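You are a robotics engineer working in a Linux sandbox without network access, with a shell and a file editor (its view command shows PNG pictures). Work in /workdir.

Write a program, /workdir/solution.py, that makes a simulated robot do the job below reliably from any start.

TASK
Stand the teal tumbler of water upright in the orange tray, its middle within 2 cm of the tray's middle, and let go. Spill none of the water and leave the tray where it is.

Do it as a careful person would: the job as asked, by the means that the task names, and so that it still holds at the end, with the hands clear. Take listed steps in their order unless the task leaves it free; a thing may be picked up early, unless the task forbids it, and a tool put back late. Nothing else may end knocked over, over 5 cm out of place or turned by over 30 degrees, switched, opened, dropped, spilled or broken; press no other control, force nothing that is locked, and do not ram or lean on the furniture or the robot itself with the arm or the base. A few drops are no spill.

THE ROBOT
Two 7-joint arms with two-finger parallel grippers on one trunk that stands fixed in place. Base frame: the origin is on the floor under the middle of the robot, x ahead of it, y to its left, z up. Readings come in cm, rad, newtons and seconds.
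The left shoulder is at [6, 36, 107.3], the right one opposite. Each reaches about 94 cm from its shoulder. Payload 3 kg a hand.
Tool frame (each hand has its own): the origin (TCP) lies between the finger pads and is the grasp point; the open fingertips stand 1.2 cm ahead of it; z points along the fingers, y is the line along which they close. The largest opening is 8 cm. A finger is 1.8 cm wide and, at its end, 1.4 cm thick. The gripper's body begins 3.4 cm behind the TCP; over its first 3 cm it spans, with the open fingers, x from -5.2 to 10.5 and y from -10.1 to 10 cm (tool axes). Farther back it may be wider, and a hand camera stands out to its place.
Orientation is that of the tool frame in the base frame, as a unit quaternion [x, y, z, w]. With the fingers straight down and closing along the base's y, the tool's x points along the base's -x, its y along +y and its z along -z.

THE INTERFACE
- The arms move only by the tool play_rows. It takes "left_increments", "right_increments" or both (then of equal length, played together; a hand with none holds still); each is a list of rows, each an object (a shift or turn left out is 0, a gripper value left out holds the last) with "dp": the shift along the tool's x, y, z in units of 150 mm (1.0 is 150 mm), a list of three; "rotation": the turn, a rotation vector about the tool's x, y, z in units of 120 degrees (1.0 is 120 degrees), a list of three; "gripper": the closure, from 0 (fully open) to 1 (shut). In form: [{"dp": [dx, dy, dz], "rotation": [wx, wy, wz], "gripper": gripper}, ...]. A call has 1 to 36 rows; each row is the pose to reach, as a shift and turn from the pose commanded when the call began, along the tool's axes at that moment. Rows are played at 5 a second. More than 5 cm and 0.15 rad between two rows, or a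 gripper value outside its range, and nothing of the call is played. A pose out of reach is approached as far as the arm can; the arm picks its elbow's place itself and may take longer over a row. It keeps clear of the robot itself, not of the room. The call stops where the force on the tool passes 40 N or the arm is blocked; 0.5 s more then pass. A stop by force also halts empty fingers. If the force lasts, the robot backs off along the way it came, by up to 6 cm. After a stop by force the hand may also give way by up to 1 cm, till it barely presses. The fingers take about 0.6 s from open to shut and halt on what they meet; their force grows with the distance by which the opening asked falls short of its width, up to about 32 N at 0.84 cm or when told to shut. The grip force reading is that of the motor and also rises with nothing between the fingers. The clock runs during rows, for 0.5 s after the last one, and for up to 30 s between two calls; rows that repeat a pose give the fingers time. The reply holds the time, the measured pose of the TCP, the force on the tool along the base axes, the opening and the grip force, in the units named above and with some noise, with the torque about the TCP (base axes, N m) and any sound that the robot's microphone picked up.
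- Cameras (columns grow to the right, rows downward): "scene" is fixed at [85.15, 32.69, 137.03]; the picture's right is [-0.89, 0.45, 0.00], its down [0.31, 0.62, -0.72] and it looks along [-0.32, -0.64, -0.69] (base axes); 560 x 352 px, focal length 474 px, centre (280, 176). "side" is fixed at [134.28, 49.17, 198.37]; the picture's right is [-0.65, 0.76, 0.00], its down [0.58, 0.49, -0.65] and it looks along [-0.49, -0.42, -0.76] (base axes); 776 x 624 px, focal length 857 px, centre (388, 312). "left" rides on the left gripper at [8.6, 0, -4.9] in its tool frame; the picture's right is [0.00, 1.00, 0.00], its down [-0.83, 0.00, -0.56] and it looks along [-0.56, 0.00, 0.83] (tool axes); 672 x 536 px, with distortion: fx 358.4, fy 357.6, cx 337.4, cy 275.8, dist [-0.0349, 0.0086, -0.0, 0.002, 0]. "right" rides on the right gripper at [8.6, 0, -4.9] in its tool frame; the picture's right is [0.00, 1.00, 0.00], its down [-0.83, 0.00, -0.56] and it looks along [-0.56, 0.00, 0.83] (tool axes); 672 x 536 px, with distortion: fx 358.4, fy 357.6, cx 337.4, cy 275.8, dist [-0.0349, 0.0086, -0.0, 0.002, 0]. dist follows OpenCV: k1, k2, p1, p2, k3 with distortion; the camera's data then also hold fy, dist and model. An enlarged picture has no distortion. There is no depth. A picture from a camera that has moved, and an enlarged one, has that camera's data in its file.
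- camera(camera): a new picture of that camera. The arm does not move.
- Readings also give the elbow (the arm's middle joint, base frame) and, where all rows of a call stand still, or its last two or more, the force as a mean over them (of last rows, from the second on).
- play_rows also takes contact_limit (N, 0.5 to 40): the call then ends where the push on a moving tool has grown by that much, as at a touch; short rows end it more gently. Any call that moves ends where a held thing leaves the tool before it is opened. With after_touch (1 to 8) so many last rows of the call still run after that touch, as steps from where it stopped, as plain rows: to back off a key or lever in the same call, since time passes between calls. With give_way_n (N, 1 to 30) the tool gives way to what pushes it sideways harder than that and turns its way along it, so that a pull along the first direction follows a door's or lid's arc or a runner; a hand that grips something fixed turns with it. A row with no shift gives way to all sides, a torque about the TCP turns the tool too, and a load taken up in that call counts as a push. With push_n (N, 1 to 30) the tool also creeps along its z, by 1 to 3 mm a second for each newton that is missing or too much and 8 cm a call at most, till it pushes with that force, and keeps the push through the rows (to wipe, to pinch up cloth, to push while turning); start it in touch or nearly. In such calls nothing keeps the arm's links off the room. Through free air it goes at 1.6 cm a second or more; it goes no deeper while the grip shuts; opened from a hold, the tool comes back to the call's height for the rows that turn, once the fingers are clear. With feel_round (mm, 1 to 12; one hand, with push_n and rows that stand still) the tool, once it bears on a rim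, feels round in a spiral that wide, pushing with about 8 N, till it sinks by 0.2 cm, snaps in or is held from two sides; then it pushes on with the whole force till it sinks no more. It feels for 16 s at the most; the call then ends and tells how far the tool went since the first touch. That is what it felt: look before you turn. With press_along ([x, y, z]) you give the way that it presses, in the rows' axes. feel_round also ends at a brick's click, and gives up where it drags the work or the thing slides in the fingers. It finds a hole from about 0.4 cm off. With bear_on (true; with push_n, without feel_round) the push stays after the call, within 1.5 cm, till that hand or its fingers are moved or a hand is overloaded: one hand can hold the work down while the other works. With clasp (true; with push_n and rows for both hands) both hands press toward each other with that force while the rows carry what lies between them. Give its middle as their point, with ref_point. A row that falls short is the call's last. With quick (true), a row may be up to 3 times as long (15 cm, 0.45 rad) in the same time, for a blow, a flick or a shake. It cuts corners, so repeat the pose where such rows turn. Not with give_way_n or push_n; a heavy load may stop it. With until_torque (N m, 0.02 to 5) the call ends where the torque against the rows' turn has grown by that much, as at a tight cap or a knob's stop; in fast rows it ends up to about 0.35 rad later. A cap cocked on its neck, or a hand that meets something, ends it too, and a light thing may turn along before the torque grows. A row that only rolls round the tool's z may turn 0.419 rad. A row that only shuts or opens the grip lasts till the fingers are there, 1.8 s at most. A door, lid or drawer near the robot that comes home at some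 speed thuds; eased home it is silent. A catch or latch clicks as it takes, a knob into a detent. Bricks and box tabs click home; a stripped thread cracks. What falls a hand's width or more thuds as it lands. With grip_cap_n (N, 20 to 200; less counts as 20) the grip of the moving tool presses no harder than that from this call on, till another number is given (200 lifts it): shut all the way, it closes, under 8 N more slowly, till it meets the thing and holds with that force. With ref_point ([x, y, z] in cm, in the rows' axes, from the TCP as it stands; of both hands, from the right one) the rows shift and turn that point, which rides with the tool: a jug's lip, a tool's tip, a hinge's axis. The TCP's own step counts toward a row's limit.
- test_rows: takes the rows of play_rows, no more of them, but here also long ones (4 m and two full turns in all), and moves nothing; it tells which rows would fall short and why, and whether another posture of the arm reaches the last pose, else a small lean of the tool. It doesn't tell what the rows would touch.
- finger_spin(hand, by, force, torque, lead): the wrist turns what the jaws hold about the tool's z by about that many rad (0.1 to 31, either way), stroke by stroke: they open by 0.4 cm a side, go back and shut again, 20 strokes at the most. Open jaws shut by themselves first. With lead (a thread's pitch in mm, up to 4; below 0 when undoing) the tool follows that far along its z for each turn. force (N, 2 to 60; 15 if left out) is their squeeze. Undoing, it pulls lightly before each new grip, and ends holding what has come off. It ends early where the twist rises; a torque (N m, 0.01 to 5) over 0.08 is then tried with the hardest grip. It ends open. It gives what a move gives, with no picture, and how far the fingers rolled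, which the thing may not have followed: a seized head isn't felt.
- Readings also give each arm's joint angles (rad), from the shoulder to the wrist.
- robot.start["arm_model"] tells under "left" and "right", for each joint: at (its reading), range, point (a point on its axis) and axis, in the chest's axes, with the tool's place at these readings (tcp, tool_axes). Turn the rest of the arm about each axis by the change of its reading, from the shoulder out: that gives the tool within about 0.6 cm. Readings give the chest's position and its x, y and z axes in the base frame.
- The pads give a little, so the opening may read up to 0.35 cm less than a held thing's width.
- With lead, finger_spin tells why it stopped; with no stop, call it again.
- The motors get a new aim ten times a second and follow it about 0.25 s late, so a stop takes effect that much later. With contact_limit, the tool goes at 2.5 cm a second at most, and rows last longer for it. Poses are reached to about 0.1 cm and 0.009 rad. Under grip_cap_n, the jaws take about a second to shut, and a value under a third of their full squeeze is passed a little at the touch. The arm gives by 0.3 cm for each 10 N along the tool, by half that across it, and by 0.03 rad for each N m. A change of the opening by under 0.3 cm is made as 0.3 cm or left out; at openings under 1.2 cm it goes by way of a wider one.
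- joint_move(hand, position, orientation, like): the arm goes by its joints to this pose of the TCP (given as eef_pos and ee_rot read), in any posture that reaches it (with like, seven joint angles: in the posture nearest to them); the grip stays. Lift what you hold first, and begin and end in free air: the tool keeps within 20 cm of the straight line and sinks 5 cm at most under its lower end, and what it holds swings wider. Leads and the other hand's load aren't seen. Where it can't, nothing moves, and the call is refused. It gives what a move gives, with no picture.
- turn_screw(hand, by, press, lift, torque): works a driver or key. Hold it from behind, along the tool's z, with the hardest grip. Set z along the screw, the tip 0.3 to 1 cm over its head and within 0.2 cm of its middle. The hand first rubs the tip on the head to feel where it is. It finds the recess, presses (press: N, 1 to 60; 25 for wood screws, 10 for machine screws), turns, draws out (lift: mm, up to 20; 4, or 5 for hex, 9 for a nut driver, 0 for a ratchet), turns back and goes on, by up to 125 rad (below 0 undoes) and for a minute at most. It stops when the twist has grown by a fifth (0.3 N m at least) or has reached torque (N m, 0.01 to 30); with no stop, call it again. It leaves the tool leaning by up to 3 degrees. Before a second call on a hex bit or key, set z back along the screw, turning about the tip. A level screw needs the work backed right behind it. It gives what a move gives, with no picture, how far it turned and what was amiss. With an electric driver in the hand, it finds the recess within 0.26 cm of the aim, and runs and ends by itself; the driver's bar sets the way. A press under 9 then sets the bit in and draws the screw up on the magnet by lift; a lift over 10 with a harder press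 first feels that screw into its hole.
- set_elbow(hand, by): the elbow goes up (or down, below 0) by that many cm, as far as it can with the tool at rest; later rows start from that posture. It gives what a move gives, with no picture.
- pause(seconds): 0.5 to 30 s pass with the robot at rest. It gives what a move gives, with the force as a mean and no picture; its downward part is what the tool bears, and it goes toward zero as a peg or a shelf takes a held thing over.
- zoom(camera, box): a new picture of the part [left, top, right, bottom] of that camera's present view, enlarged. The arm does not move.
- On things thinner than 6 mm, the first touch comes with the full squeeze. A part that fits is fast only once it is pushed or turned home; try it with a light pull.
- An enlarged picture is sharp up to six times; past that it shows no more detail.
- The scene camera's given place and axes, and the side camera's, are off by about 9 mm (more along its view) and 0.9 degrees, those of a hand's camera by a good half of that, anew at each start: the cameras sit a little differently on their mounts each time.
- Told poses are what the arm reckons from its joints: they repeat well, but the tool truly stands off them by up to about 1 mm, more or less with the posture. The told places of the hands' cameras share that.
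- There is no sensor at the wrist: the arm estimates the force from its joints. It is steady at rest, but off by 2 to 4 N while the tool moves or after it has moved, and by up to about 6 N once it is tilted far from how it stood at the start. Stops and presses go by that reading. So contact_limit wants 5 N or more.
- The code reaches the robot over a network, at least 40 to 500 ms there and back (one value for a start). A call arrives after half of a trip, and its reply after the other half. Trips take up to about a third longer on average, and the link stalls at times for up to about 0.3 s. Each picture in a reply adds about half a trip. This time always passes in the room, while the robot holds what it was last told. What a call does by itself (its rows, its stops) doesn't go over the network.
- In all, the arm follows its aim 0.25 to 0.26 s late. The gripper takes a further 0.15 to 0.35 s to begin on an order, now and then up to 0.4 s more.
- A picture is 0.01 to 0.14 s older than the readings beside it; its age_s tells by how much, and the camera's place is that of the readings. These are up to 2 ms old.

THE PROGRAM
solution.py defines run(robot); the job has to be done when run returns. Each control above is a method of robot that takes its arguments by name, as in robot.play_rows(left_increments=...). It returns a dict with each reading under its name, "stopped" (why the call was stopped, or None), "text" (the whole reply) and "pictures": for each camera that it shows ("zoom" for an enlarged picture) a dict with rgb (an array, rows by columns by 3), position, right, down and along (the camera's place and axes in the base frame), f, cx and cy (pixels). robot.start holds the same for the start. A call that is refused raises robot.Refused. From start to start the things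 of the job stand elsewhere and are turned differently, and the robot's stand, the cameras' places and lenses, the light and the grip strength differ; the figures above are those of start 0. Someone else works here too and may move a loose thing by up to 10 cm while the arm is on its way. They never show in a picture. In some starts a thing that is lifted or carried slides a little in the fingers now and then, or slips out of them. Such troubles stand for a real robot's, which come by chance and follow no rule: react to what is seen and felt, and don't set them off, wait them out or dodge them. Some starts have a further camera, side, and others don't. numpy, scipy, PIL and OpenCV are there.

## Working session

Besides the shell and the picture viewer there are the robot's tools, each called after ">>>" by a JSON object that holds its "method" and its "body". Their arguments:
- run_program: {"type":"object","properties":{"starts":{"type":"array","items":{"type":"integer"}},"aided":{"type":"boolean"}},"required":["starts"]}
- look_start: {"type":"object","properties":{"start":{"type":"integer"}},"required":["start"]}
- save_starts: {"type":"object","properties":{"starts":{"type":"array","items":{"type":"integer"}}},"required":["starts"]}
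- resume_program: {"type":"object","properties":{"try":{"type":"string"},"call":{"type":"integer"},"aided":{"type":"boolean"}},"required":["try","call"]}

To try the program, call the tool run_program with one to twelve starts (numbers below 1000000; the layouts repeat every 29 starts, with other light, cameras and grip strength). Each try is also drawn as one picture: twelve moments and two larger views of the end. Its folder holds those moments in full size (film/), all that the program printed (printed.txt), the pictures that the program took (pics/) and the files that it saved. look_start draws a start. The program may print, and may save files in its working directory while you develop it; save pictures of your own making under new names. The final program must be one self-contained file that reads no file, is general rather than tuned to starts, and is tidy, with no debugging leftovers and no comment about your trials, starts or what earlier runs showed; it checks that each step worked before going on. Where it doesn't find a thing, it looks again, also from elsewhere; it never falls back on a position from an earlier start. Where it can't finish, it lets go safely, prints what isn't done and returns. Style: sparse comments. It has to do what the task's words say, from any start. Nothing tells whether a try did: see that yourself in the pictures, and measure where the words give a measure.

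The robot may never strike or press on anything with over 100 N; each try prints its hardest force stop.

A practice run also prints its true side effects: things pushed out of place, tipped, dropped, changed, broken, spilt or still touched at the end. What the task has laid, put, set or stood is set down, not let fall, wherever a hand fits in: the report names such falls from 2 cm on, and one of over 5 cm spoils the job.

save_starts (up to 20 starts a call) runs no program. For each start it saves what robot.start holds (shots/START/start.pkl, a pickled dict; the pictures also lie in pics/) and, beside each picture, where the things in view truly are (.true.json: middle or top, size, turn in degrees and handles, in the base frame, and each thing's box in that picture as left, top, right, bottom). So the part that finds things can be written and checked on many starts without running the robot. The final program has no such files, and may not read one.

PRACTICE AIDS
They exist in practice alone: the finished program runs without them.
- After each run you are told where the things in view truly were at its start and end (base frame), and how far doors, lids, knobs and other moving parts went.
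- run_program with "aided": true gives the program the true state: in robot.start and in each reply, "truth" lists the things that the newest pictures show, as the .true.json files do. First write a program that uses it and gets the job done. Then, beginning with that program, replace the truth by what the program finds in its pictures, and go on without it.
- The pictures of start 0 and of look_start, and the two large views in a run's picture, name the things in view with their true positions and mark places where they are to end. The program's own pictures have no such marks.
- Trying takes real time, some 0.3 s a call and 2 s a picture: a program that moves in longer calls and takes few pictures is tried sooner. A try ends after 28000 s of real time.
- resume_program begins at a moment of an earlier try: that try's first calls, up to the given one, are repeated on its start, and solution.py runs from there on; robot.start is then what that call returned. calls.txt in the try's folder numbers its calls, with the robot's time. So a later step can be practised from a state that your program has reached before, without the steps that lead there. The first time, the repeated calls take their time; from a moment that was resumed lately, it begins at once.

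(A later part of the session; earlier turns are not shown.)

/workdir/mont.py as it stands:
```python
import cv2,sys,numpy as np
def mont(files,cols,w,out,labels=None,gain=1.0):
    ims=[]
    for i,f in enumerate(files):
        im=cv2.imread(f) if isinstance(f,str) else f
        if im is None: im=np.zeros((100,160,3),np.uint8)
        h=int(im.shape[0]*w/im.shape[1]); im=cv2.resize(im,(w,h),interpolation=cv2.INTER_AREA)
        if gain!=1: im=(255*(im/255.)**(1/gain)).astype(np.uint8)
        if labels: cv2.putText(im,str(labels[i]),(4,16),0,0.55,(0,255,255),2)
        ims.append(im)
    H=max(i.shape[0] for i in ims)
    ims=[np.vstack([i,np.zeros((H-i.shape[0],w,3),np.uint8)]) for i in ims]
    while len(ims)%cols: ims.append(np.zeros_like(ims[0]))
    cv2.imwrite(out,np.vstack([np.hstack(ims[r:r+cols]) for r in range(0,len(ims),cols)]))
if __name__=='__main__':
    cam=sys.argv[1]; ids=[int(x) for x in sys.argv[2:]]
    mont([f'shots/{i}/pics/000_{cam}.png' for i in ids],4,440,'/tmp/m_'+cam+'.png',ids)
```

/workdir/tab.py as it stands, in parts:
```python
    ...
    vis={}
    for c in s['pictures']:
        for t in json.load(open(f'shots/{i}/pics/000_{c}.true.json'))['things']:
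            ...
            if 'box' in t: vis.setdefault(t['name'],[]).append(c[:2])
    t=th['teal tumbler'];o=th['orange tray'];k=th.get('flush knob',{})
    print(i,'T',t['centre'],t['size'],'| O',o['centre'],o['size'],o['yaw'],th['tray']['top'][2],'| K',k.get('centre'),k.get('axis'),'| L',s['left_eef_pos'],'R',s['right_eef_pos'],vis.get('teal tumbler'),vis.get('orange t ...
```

View /tmp/m_scene.png

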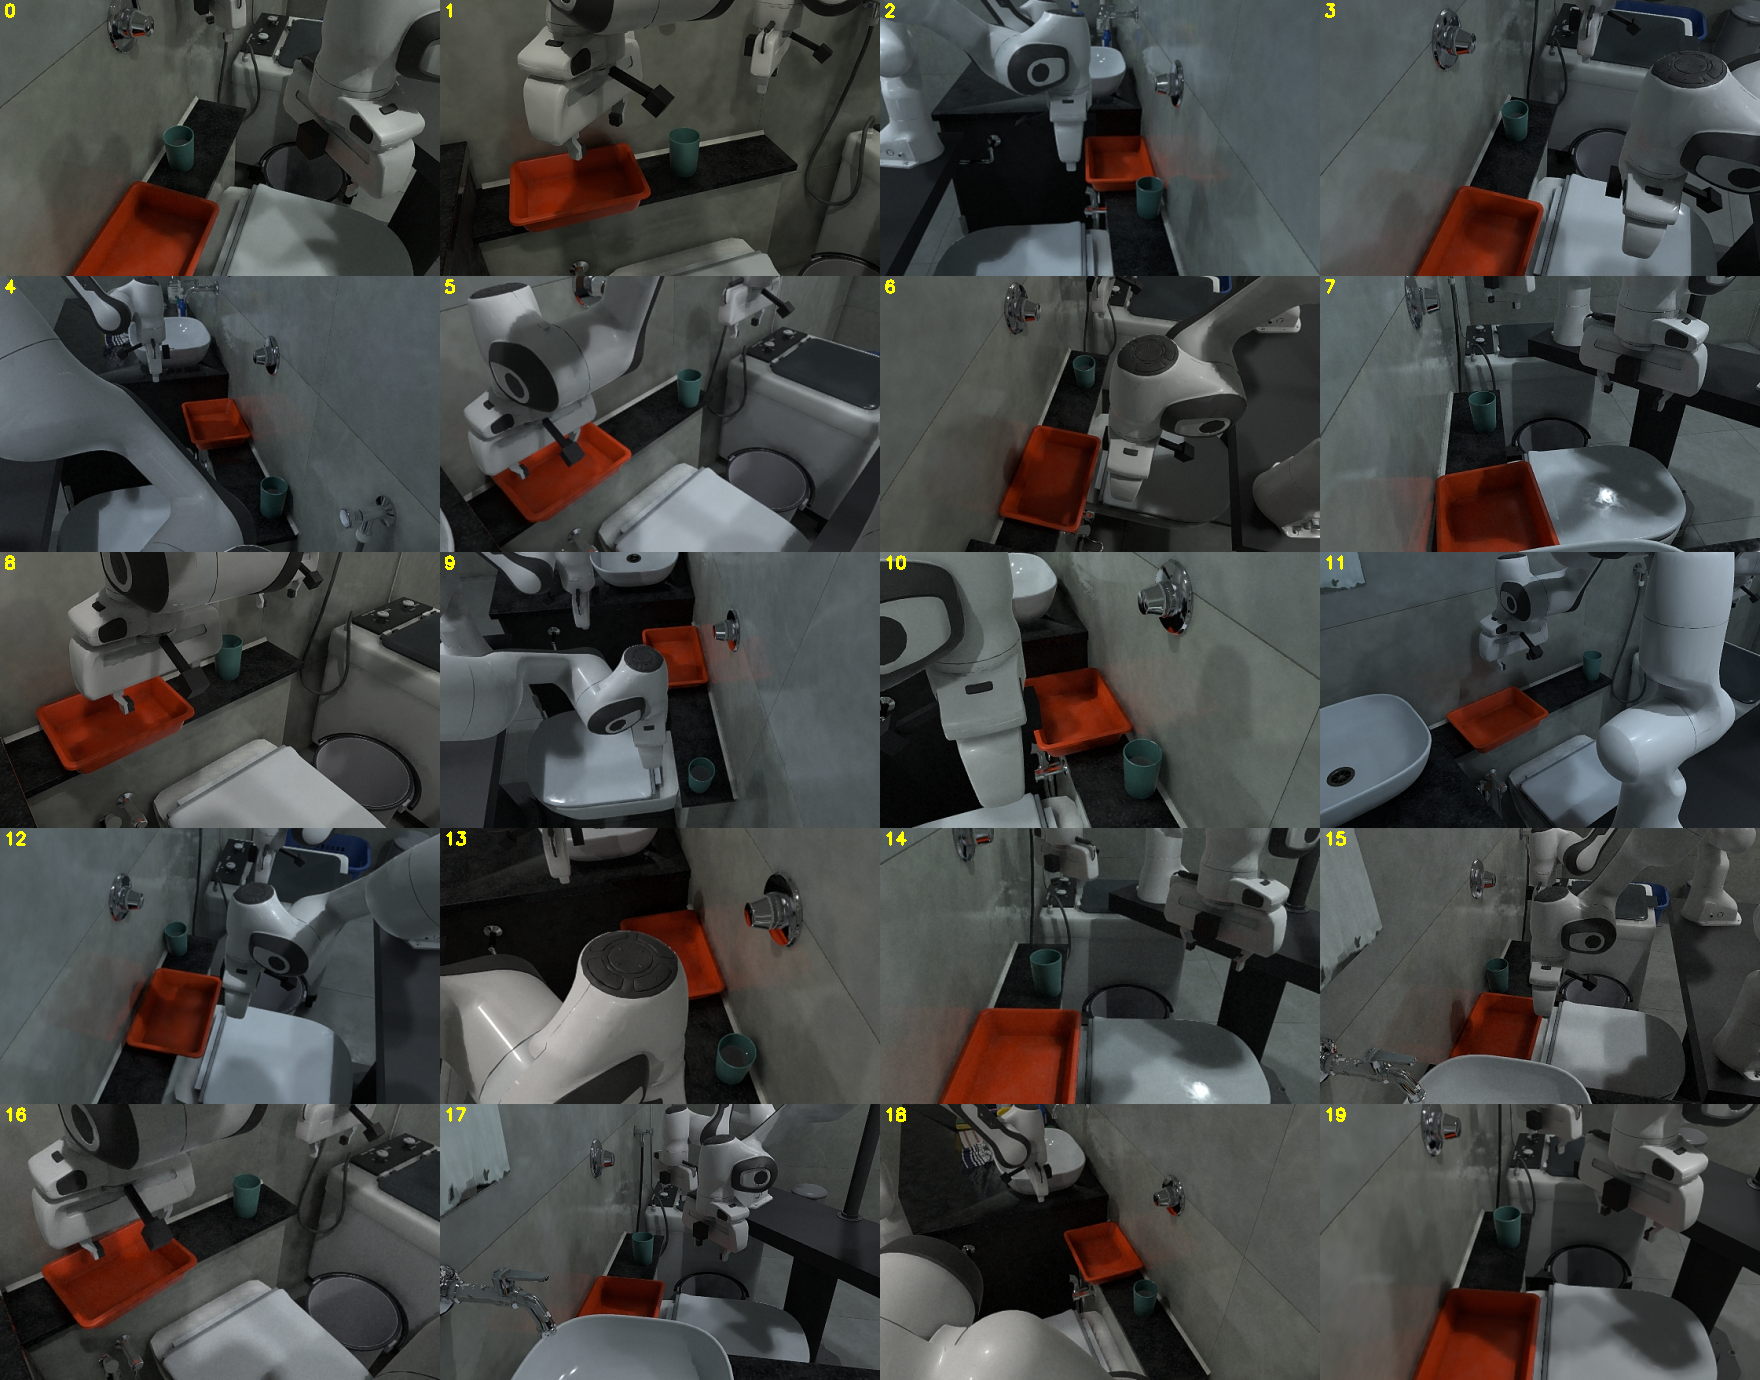

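View /tmp/m_side.png

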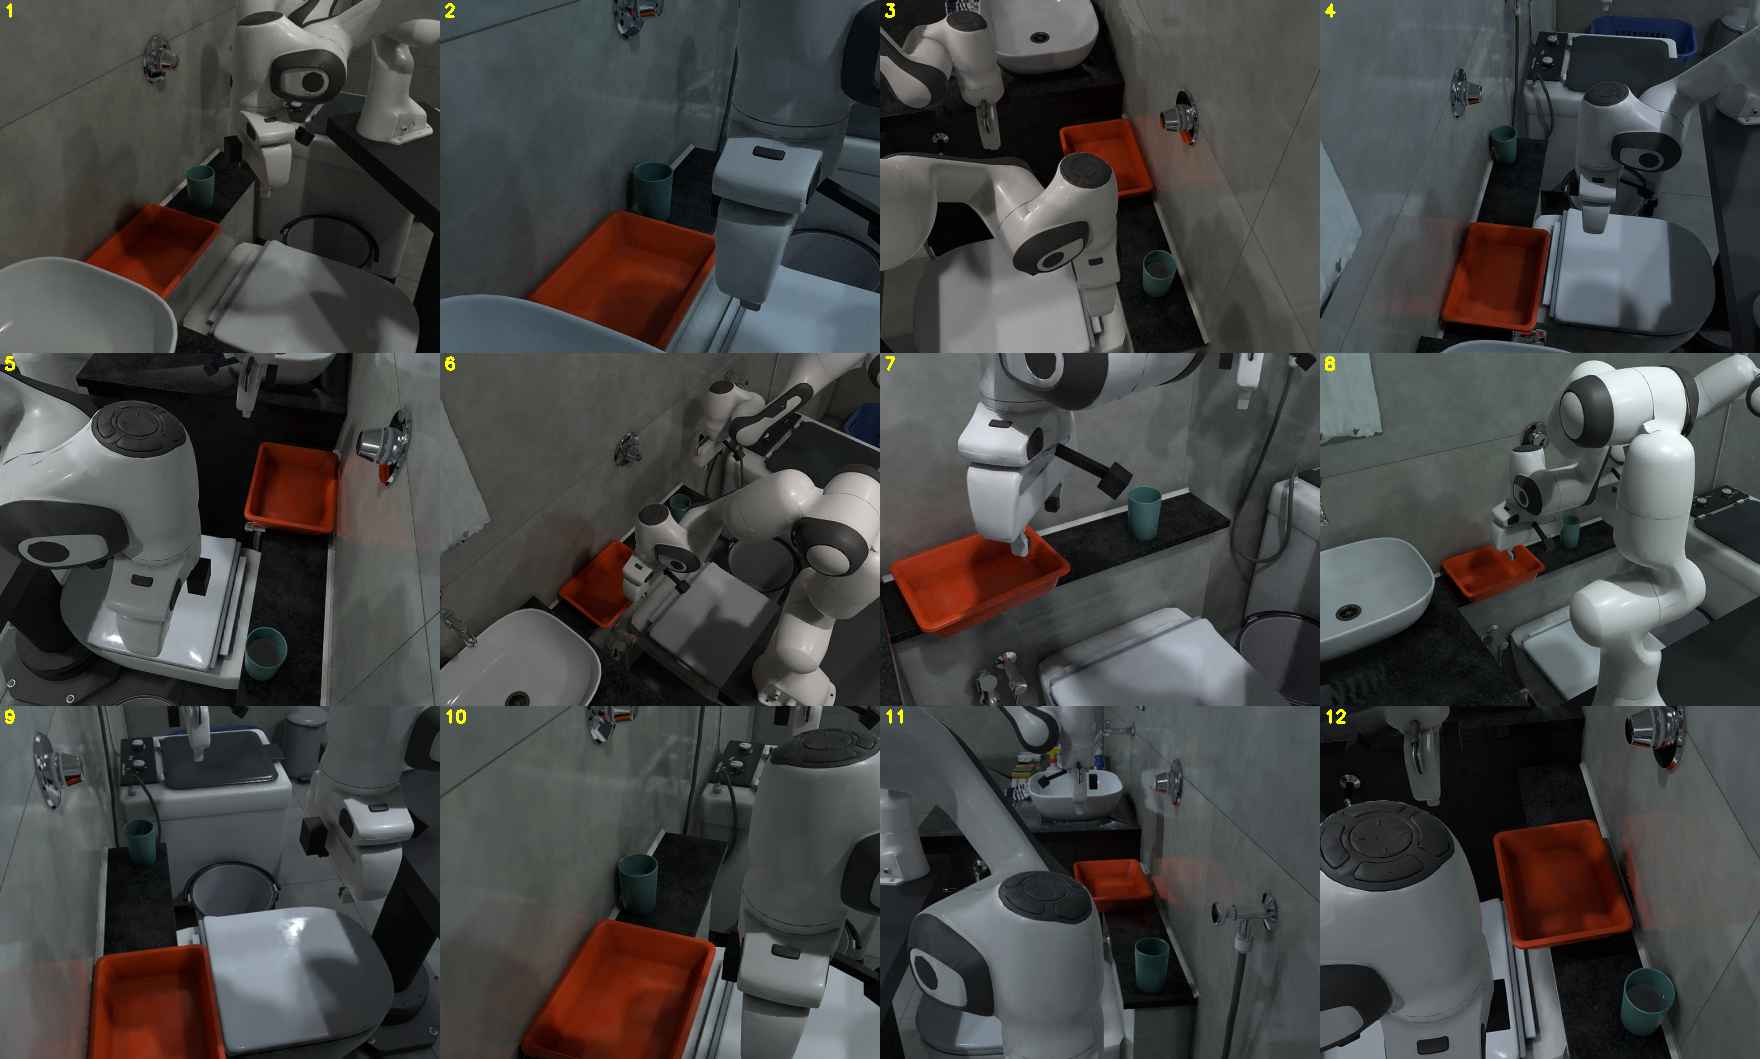

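```bash
cd /workdir; python3 mont.py right $(seq 1 12); python3 mont.py left $(seq 1 12)
```

```text
(no output)
```

View /tmp/m_right.png

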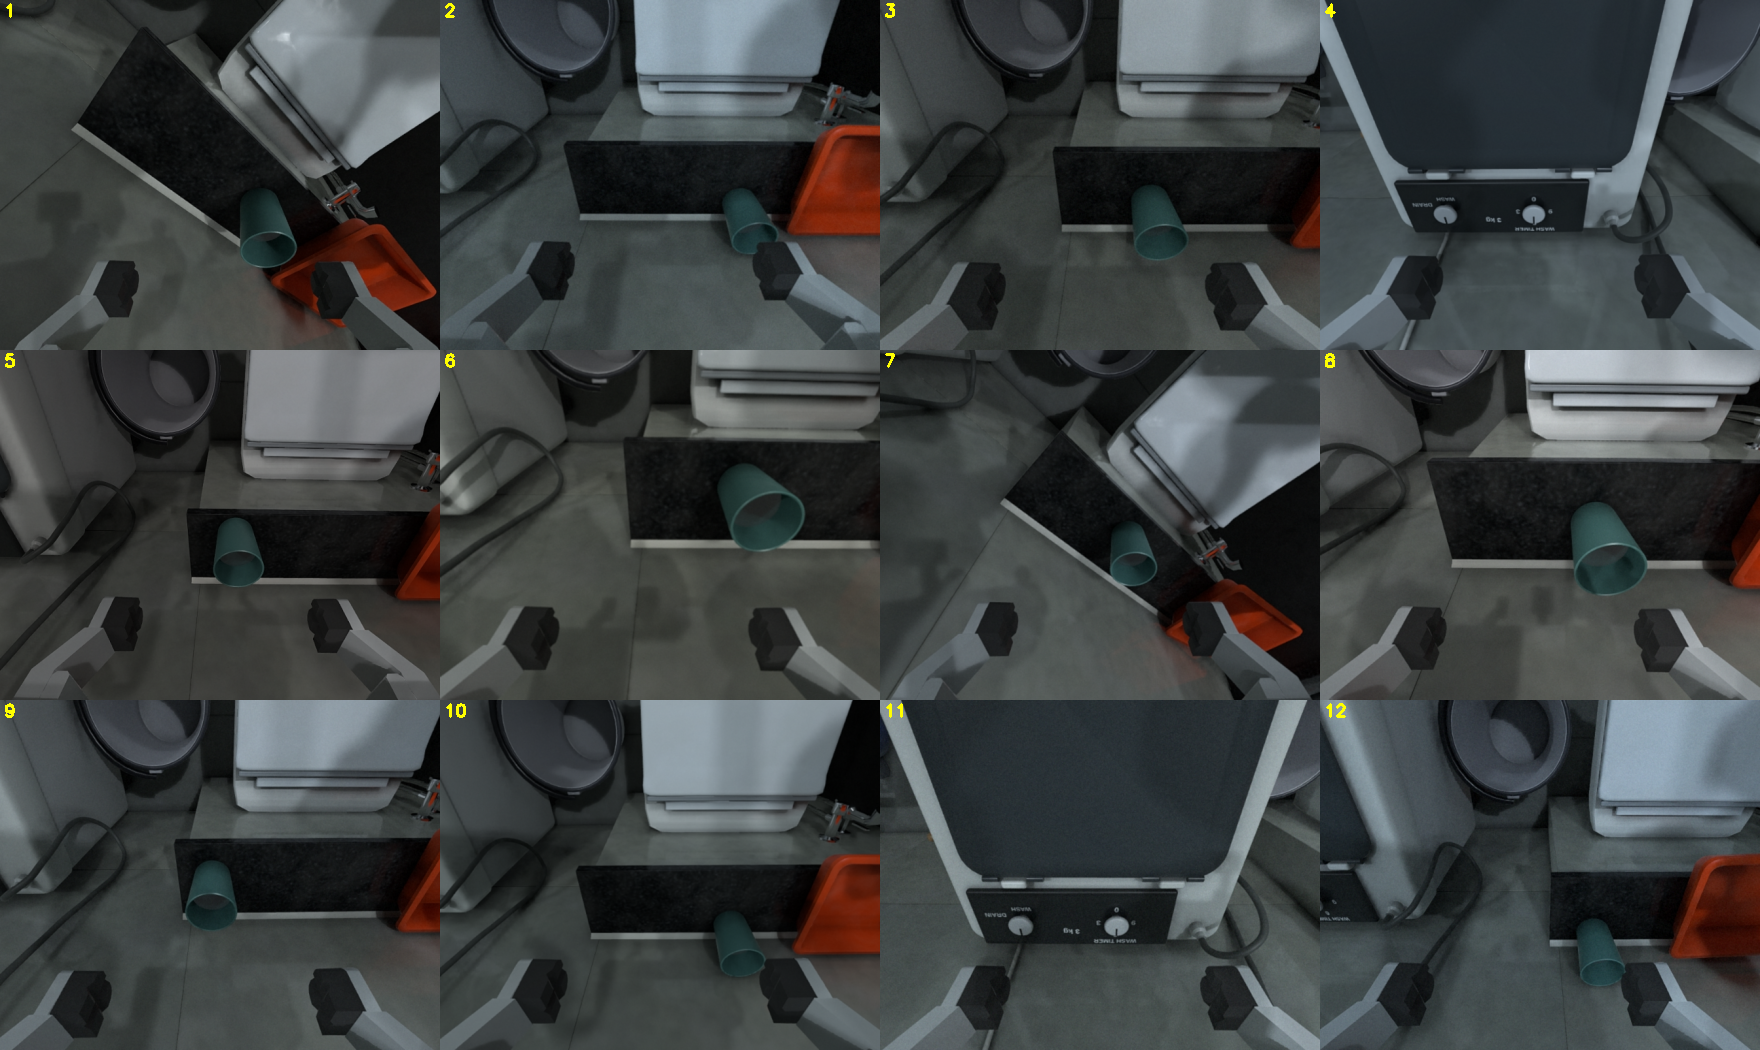

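View /tmp/m_left.png

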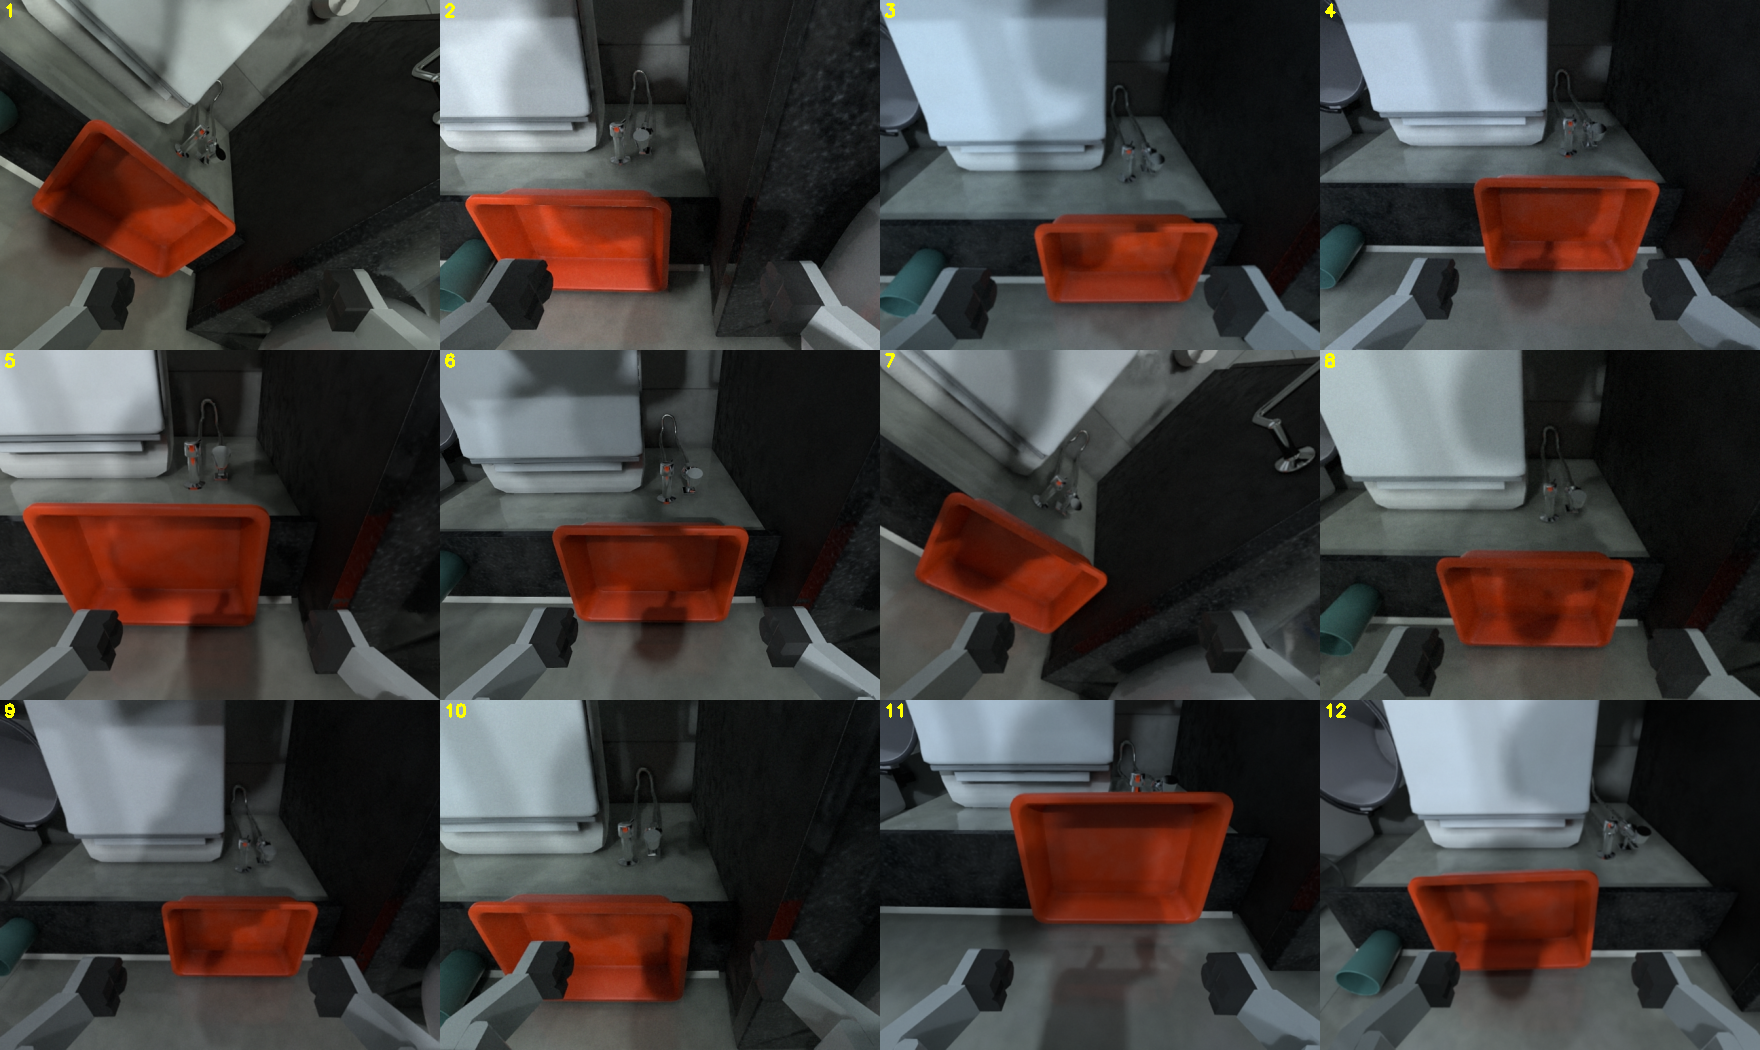

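```bash
cd /workdir; python3 - <<'E'
import cv2,numpy as np
from mont import mont
def crop(f,b,s=5):
    im=cv2.imread(f)[b[1]:b[3],b[0]:b[2]]
    return cv2.resize(im,None,fx=s,fy=s,interpolation=cv2.INTER_CUBIC)
ims=[crop('shots/6/pics/000_right.png',(400,150,580,330)),crop('shots/8/pics/000_right.png',(350,210,530,390)),crop('shots/6/pics/000_right.png',(20,356,200,536)),
crop('shots/7/pics/000_side.png',(80,20,480,420)),crop('shots/9/pics/000_side.png',(480,60,776,356)),crop('shots/5/pics/000_side.png',(130,330,430,624))]
mont(ims,3,580,'/tmp/a.png',gain=1.5)
E
```

```text
(no output)
```

View /tmp/a.png

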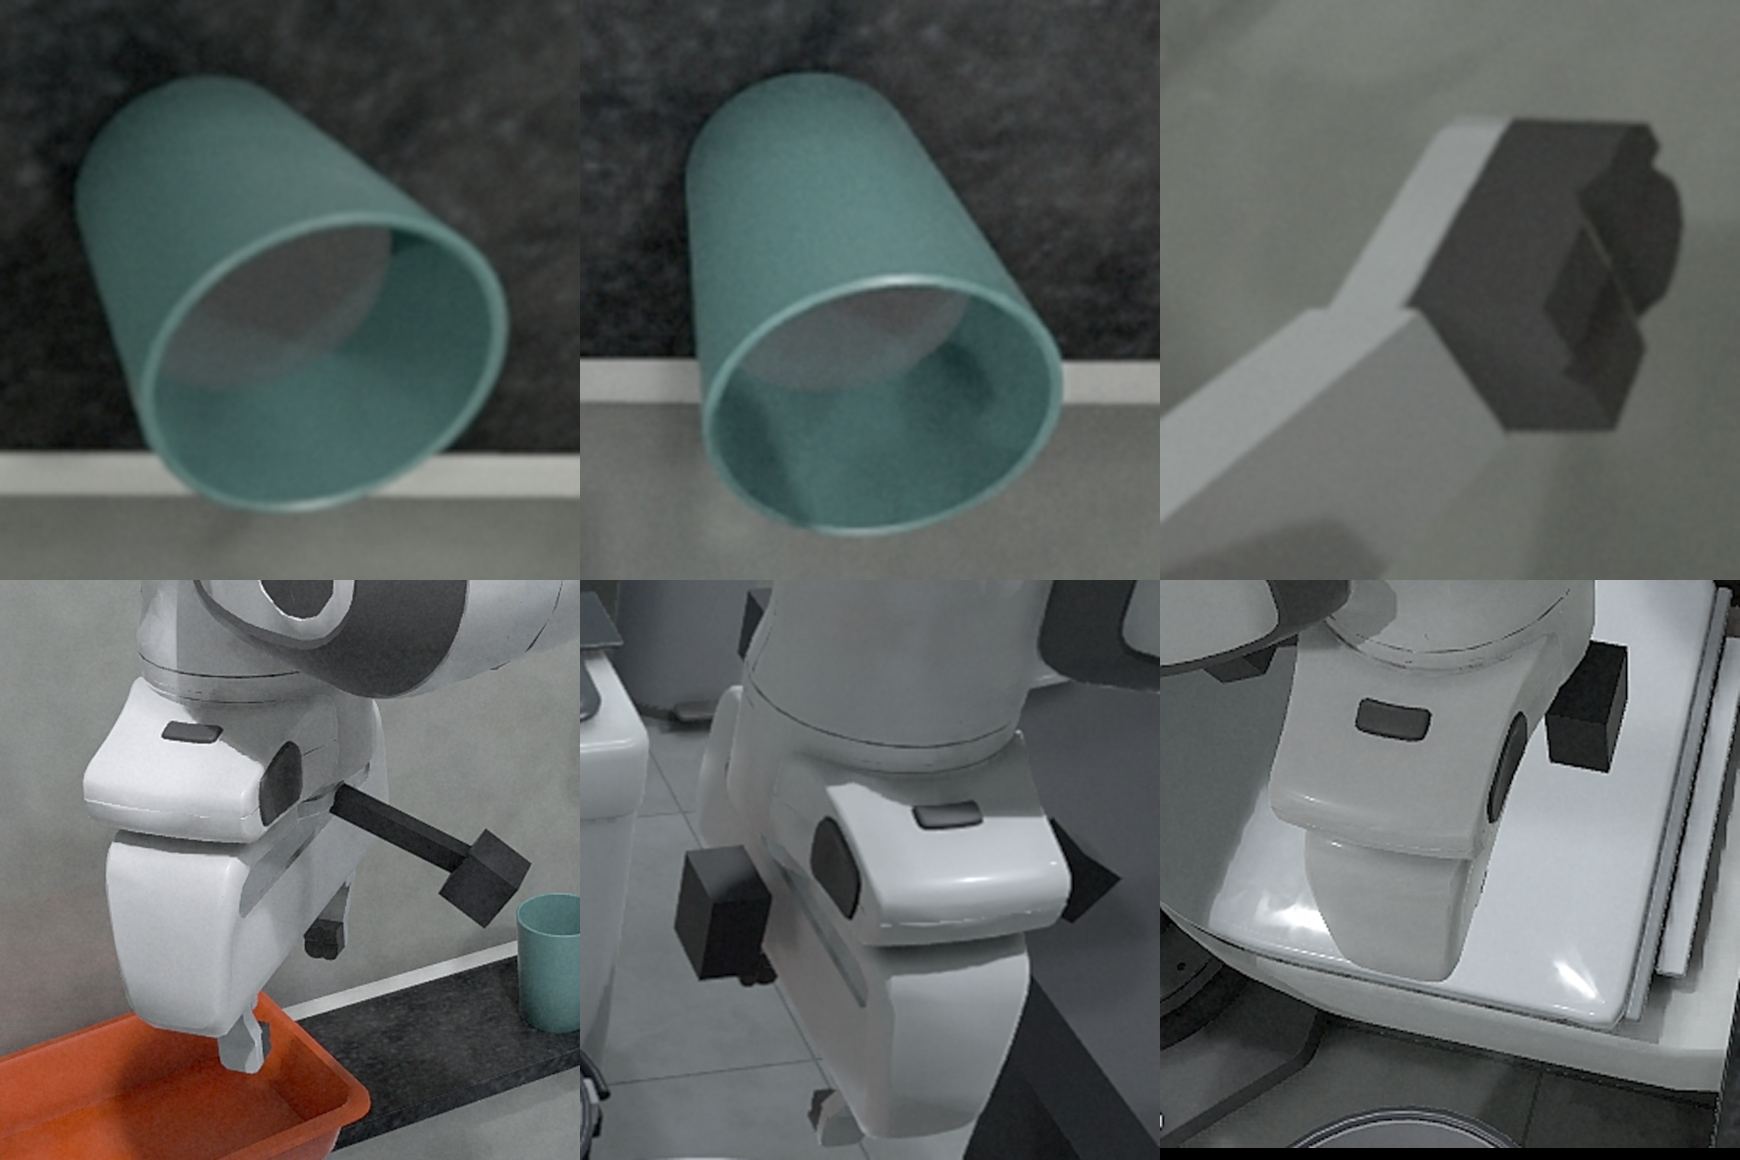

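```bash
cd /workdir; cat > geo.py <<'E'
import numpy as np,cv2,pickle,json
def load(i):
    s=pickle.load(open(f'shots/{i}/start.pkl','rb'))
    th={}
    for c in s['pictures']:
        for t in json.load(open(f'shots/{i}/pics/000_{c}.true.json'))['things']: th[t['name']]=t
    return s,th
def project(p,P):
    d=np.asarray(P,float)-p['position']
    z=d@p['along']; x=d@p['right']/z; y=d@p['down']/z
    if 'dist' in p:
        k1,k2,p1,p2,k3=p['dist']; r2=x*x+y*y; k=1+r2*(k1+r2*(k2+r2*k3))
        x,y=x*k+2*p1*x*y+p2*(r2+2*x*x), y*k+p1*(r2+2*y*y)+2*p2*x*y
    return np.stack([p['f']*x+p['cx'],p.get('fy',p['f'])*y+p['cy']],-1)
E
python3 - <<'E'
from geo import *
from mont import mont
ims=[]
for i,c in [(2,'right'),(2,'left'),(12,'right'),(12,'left'),(11,'left'),(16,'left')]:
    s,th=load(i); p=s['pictures'][c]
    xs=np.arange(95,50,-0.1); ys=np.arange(65,-30,-0.1)
    X,Y=np.meshgrid(xs,ys,indexing='ij')
    uv=project(p,np.stack([X,Y,0*X+65.1],-1)).astype(np.float32)
    im=cv2.remap(p['rgb'],uv[...,0],uv[...,1],1)[...,::-1].copy()
    im=(255*(im/255.)**.6).astype(np.uint8)
    for x in range(50,95,5):
        r=int((95-x)*10); cv2.line(im,(0,r),(30,r),(0,255,255)); cv2.putText(im,str(x),(32,r+4),0,.4,(0,255,255))
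    for y in range(-30,65,10):
        r=int((65-y)*10); cv2.line(im,(r,0),(r,20),(0,255,255)); cv2.putText(im,str(y),(r,32),0,.4,(0,255,255))
    for n in ['teal tumbler','orange tray','flush knob']:
        q=th[n]['centre']; cv2.circle(im,(int((65-q[1])*10),int((95-q[0])*10)),4,(255,0,255),-1)
    ims.append(im)
mont(ims,2,950,'/tmp/a.png')
E
```

```text
(no output)
```

View /tmp/a.png

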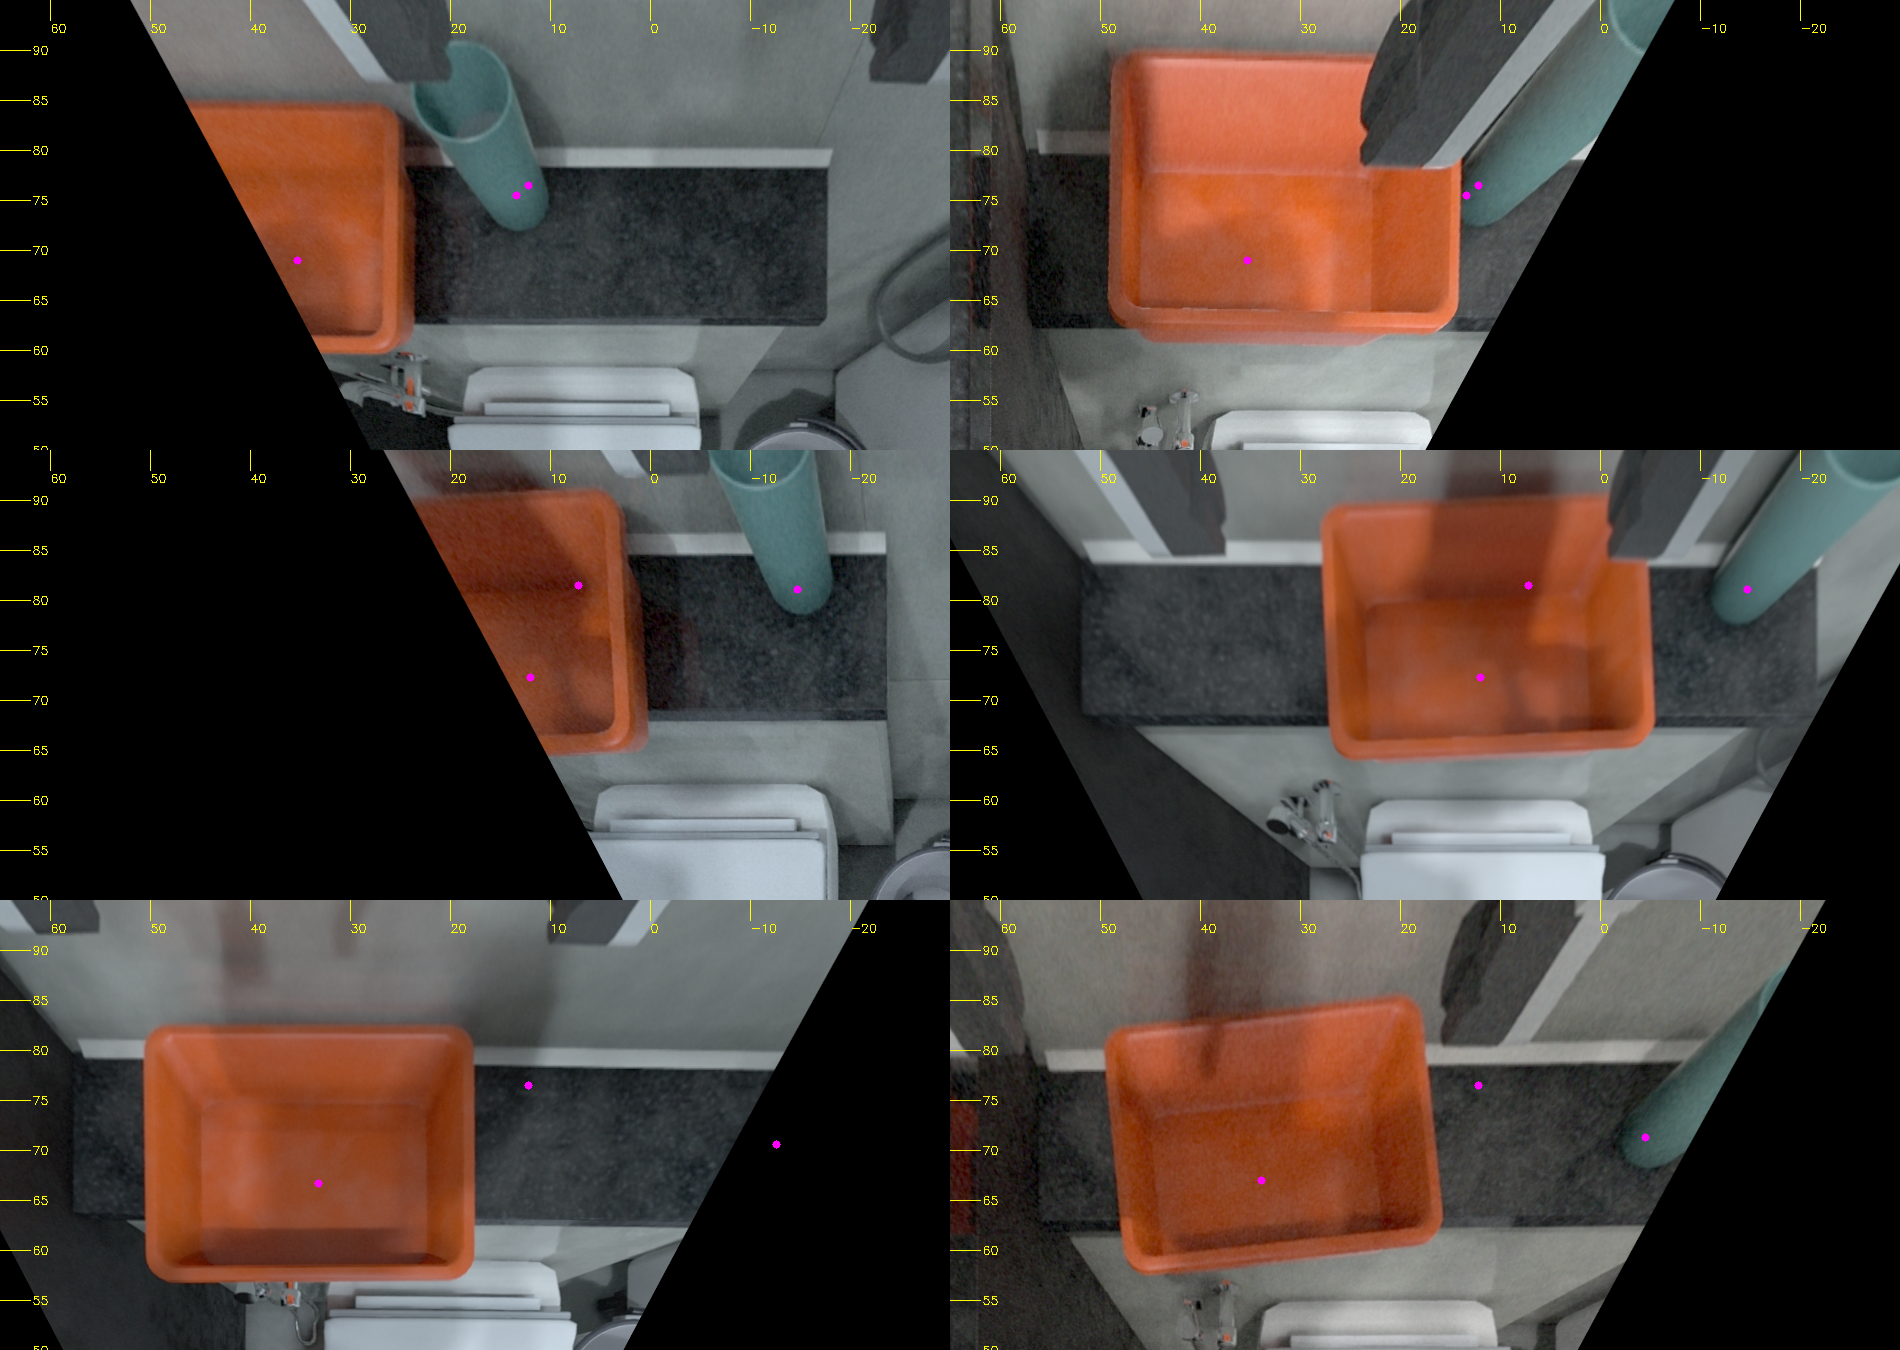

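```bash
cd /workdir; cat > kin.py <<'E'
import numpy as np
from scipy.spatial.transform import Rotation as Rot
from scipy.optimize import least_squares
from geo import load
def tool(yaw,pitch):
    return Rot.from_euler('z',yaw).as_matrix()@Rot.from_euler('y',-pitch).as_matrix()@np.diag([-1.,1,-1])
def fk(m,q):
    R=np.eye(3);t=np.zeros(3);pts=[]
    for p,a,q0,qi in zip(m['point'],m['axis'],m['at'],q):
        p=np.array(p);a=np.array(a)/np.linalg.norm(a)
        pts.append(R@p+t)
        Ri=Rot.from_rotvec(a*(qi-q0)).as_matrix()
        t=t+R@(p-Ri@p);R=R@Ri
    o=np.array([0,0,107.3])
    return R@np.array(m['tcp'])+t+o,R@np.array(m['tool_axes']).T,np.array(pts)+o
def ik(m,p,R,q0=None):
    rg=np.array(m['range']);q0=np.array(m['at']) if q0 is None else q0
    def f(q):
        a,B,_=fk(m,q); return np.r_[a-p,30*Rot.from_matrix(B@R.T).as_rotvec(),0.02*(q-q0)]
    r=least_squares(f,q0,bounds=(rg[:,0],rg[:,1]))
    return r.x,np.linalg.norm(r.fun[:6])
def wrist(sh,p,R):
    j7=p-20.7*R[:,2]
    d=j7-sh; ax=d@R[:,2]; rad=np.linalg.norm(d-ax*R[:,2])
    return np.hypot(ax,rad-8.8)
if __name__=='__main__':
    s,_=load(0);m=s['arm_model']['left'];P=np.array(m['point'])
    print(np.linalg.norm(P[3]-P[1]),np.linalg.norm(P[4]-P[3]),P[6]-P[5],P[6]-m['tcp'])
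    for i in range(29):
        s,th=load(i); T=np.array(th['teal tumbler']['centre']);O=np.array(th['orange tray']['centre'])
        k=th.get('flush knob',{'axis':[1,0,0],'centre':[76.5,7.2,0]}); n=np.array(k['axis']);n=n/np.linalg.norm(n); yaw=np.arctan2(n[1],n[0])
        T[2]=73.2;O[2]=73.6
        wall=np.array(k['centre'])@n+3.4
        out=f'{i:2d} yaw {np.degrees(yaw):4.0f} dT {wall-T@n:4.1f} dO {wall-O@n:4.1f} '
        for h,sy in(('L',36),('R',-36)):
            sh=np.array([6,sy,107.3]); out+=' | '+h
            for pt in (15,25,30):
                out+=f'  {pt}: {wrist(sh,T,tool(yaw,np.radians(pt))):.1f} {wrist(sh,O,tool(yaw,np.radians(pt))):.1f}'
        print(out)
E
python3 kin.py
```

```text
32.65490162288045 39.279187873478236 [  7.44  -4.69 -10.7 ] [ 0.  0. 10.]
 0 yaw  -45 dT  6.5 dO 10.9  | L  15: 77.7 75.6  25: 75.5 73.5  30: 74.7 72.7 | R  15: 50.0 69.9  25: 48.9 69.1  30: 48.4 68.8
 1 yaw  -45 dT  9.1 dO 10.9  | L  15: 75.1 75.6  25: 72.9 73.5  30: 72.1 72.7 | R  15: 49.1 69.9  25: 48.1 69.1  30: 47.7 68.8
 2 yaw    0 dT  4.4 dO 11.0  | L  15: 61.7 51.6  25: 59.8 49.8  30: 59.1 49.3 | R  15: 74.1 84.3  25: 72.3 82.8  30: 71.6 82.2
 3 yaw    0 dT  7.1 dO 11.0  | L  15: 72.6 56.6  25: 70.7 54.7  30: 70.0 54.1 | R  15: 65.8 83.9  25: 63.9 82.2  30: 63.2 81.6
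 4 yaw    0 dT  4.2 dO 10.9  | L  15: 74.2 51.9  25: 72.4 50.2  30: 71.7 49.6 | R  15: 61.8 80.5  25: 59.9 79.0  30: 59.3 78.4
 5 yaw    0 dT 12.5 dO 10.9  | L  15: 68.6 51.9  25: 67.0 50.2  30: 66.4 49.6 | R  15: 54.0 80.5  25: 52.2 79.0  30: 51.6 78.4
 6 yaw    0 dT 10.3 dO 11.0  | L  15: 56.6 47.0  25: 54.9 45.4  30: 54.3 44.9 | R  15: 59.3 85.3  25: 57.6 83.9  30: 57.0 83.3
 7 yaw  -45 dT 10.9 dO 12.0  | L  15: 74.0 75.8  25: 71.9 73.7  30: 71.1 72.9 | R  15: 43.0 73.4  25: 42.0 72.7  30: 41.7 72.4
 8 yaw    0 dT  7.9 dO 10.9  | L  15: 69.2 56.7  25: 67.3 54.8  30: 66.6 54.2 | R  15: 67.3 83.9  25: 65.4 82.2  30: 64.7 81.6
 9 yaw    0 dT 10.0 dO 11.0  | L  15: 72.7 56.4  25: 70.9 54.5  30: 70.2 53.9 | R  15: 61.6 87.5  25: 59.7 85.9  30: 59.0 85.2
10 yaw    0 dT  3.9 dO 11.0  | L  15: 69.5 56.6  25: 67.5 54.7  30: 66.8 54.1 | R  15: 74.1 83.9  25: 72.2 82.2  30: 71.5 81.6
11 yaw    0 dT  9.3 dO 13.2  | L  15: 69.8 49.6  25: 68.1 47.8  30: 67.4 47.3 | R  15: 57.5 81.3  25: 55.7 79.8  30: 55.1 79.2
12 yaw    0 dT  3.8 dO 12.7  | L  15: 79.2 59.0  25: 77.4 57.2  30: 76.6 56.5 | R  15: 66.4 70.6  25: 64.4 68.8  30: 63.7 68.1
13 yaw    0 dT  4.6 dO 11.0  | L  15: 64.6 51.6  25: 62.7 49.8  30: 62.0 49.3 | R  15: 69.2 84.3  25: 67.4 82.8  30: 66.7 82.2
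14 yaw  -45 dT 12.7 dO 10.9  | L  15: 71.8 75.6  25: 69.7 73.5  30: 69.0 72.7 | R  15: 45.3 69.9  25: 44.3 69.1  30: 44.0 68.8
15 yaw    0 dT  3.7 dO 10.9  | L  15: 62.6 51.7  25: 60.7 49.9  30: 60.0 49.3 | R  15: 74.0 84.3  25: 72.2 82.8  30: 71.5 82.2
16 yaw    0 dT  8.6 dO 12.9  | L  15: 65.7 49.8  25: 63.9 48.1  30: 63.3 47.6 | R  15: 61.3 82.1  25: 59.5 80.6  30: 58.8 80.0
17 yaw  -45 dT 11.2 dO 10.9  | L  15: 73.8 75.6  25: 71.7 73.5  30: 70.9 72.7 | R  15: 42.5 69.9  25: 41.5 69.1  30: 41.2 68.8
18 yaw    0 dT  7.1 dO 10.9  | L  15: 62.9 51.9  25: 61.1 50.2  30: 60.4 49.6 | R  15: 66.5 80.5  25: 64.7 79.0  30: 64.0 78.4
19 yaw  -45 dT 10.5 dO 10.9  | L  15: 75.3 75.6  25: 73.2 73.5  30: 72.4 72.7 | R  15: 39.1 69.9  25: 38.0 69.1  30: 37.7 68.8
20 yaw  -45 dT 10.7 dO 12.3  | L  15: 73.7 74.7  25: 71.6 72.6  30: 70.8 71.8 | R  15: 46.3 70.8  25: 45.3 70.0  30: 45.0 69.8
21 yaw    0 dT  7.7 dO 11.1  | L  15: 72.4 56.4  25: 70.5 54.5  30: 69.8 53.9 | R  15: 65.0 84.7  25: 63.1 83.1  30: 62.4 82.4
22 yaw    0 dT  6.0 dO 11.0  | L  15: 64.4 51.7  25: 62.6 50.0  30: 61.9 49.4 | R  15: 66.8 88.2  25: 65.0 86.7  30: 64.3 86.1
23 yaw  -45 dT  9.6 dO 10.9  | L  15: 74.5 75.6  25: 72.4 73.5  30: 71.6 72.7 | R  15: 51.4 69.9  25: 50.4 69.1  30: 50.0 68.8
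24 yaw    0 dT  6.9 dO 10.9  | L  15: 67.8 56.5  25: 65.9 54.6  30: 65.2 53.9 | R  15: 70.4 87.5  25: 68.6 85.9  30: 67.8 85.2
25 yaw    0 dT  3.7 dO 10.9  | L  15: 68.4 51.7  25: 66.6 49.9  30: 65.9 49.3 | R  15: 66.7 84.3  25: 64.8 82.8  30: 64.1 82.2
26 yaw  -45 dT 12.0 dO 10.9  | L  15: 73.1 75.6  25: 71.0 73.5  30: 70.2 72.7 | R  15: 41.5 69.9  25: 40.6 69.1  30: 40.2 68.8
27 yaw    0 dT  6.2 dO 11.0  | L  15: 70.1 51.6  25: 68.3 49.8  30: 67.6 49.3 | R  15: 61.6 84.3  25: 59.7 82.8  30: 59.0 82.2
28 yaw    0 dT  4.9 dO 11.0  | L  15: 63.2 47.0  25: 61.5 45.4  30: 60.8 44.9 | R  15: 61.4 85.3  25: 59.7 83.9  30: 59.0 83.3
```

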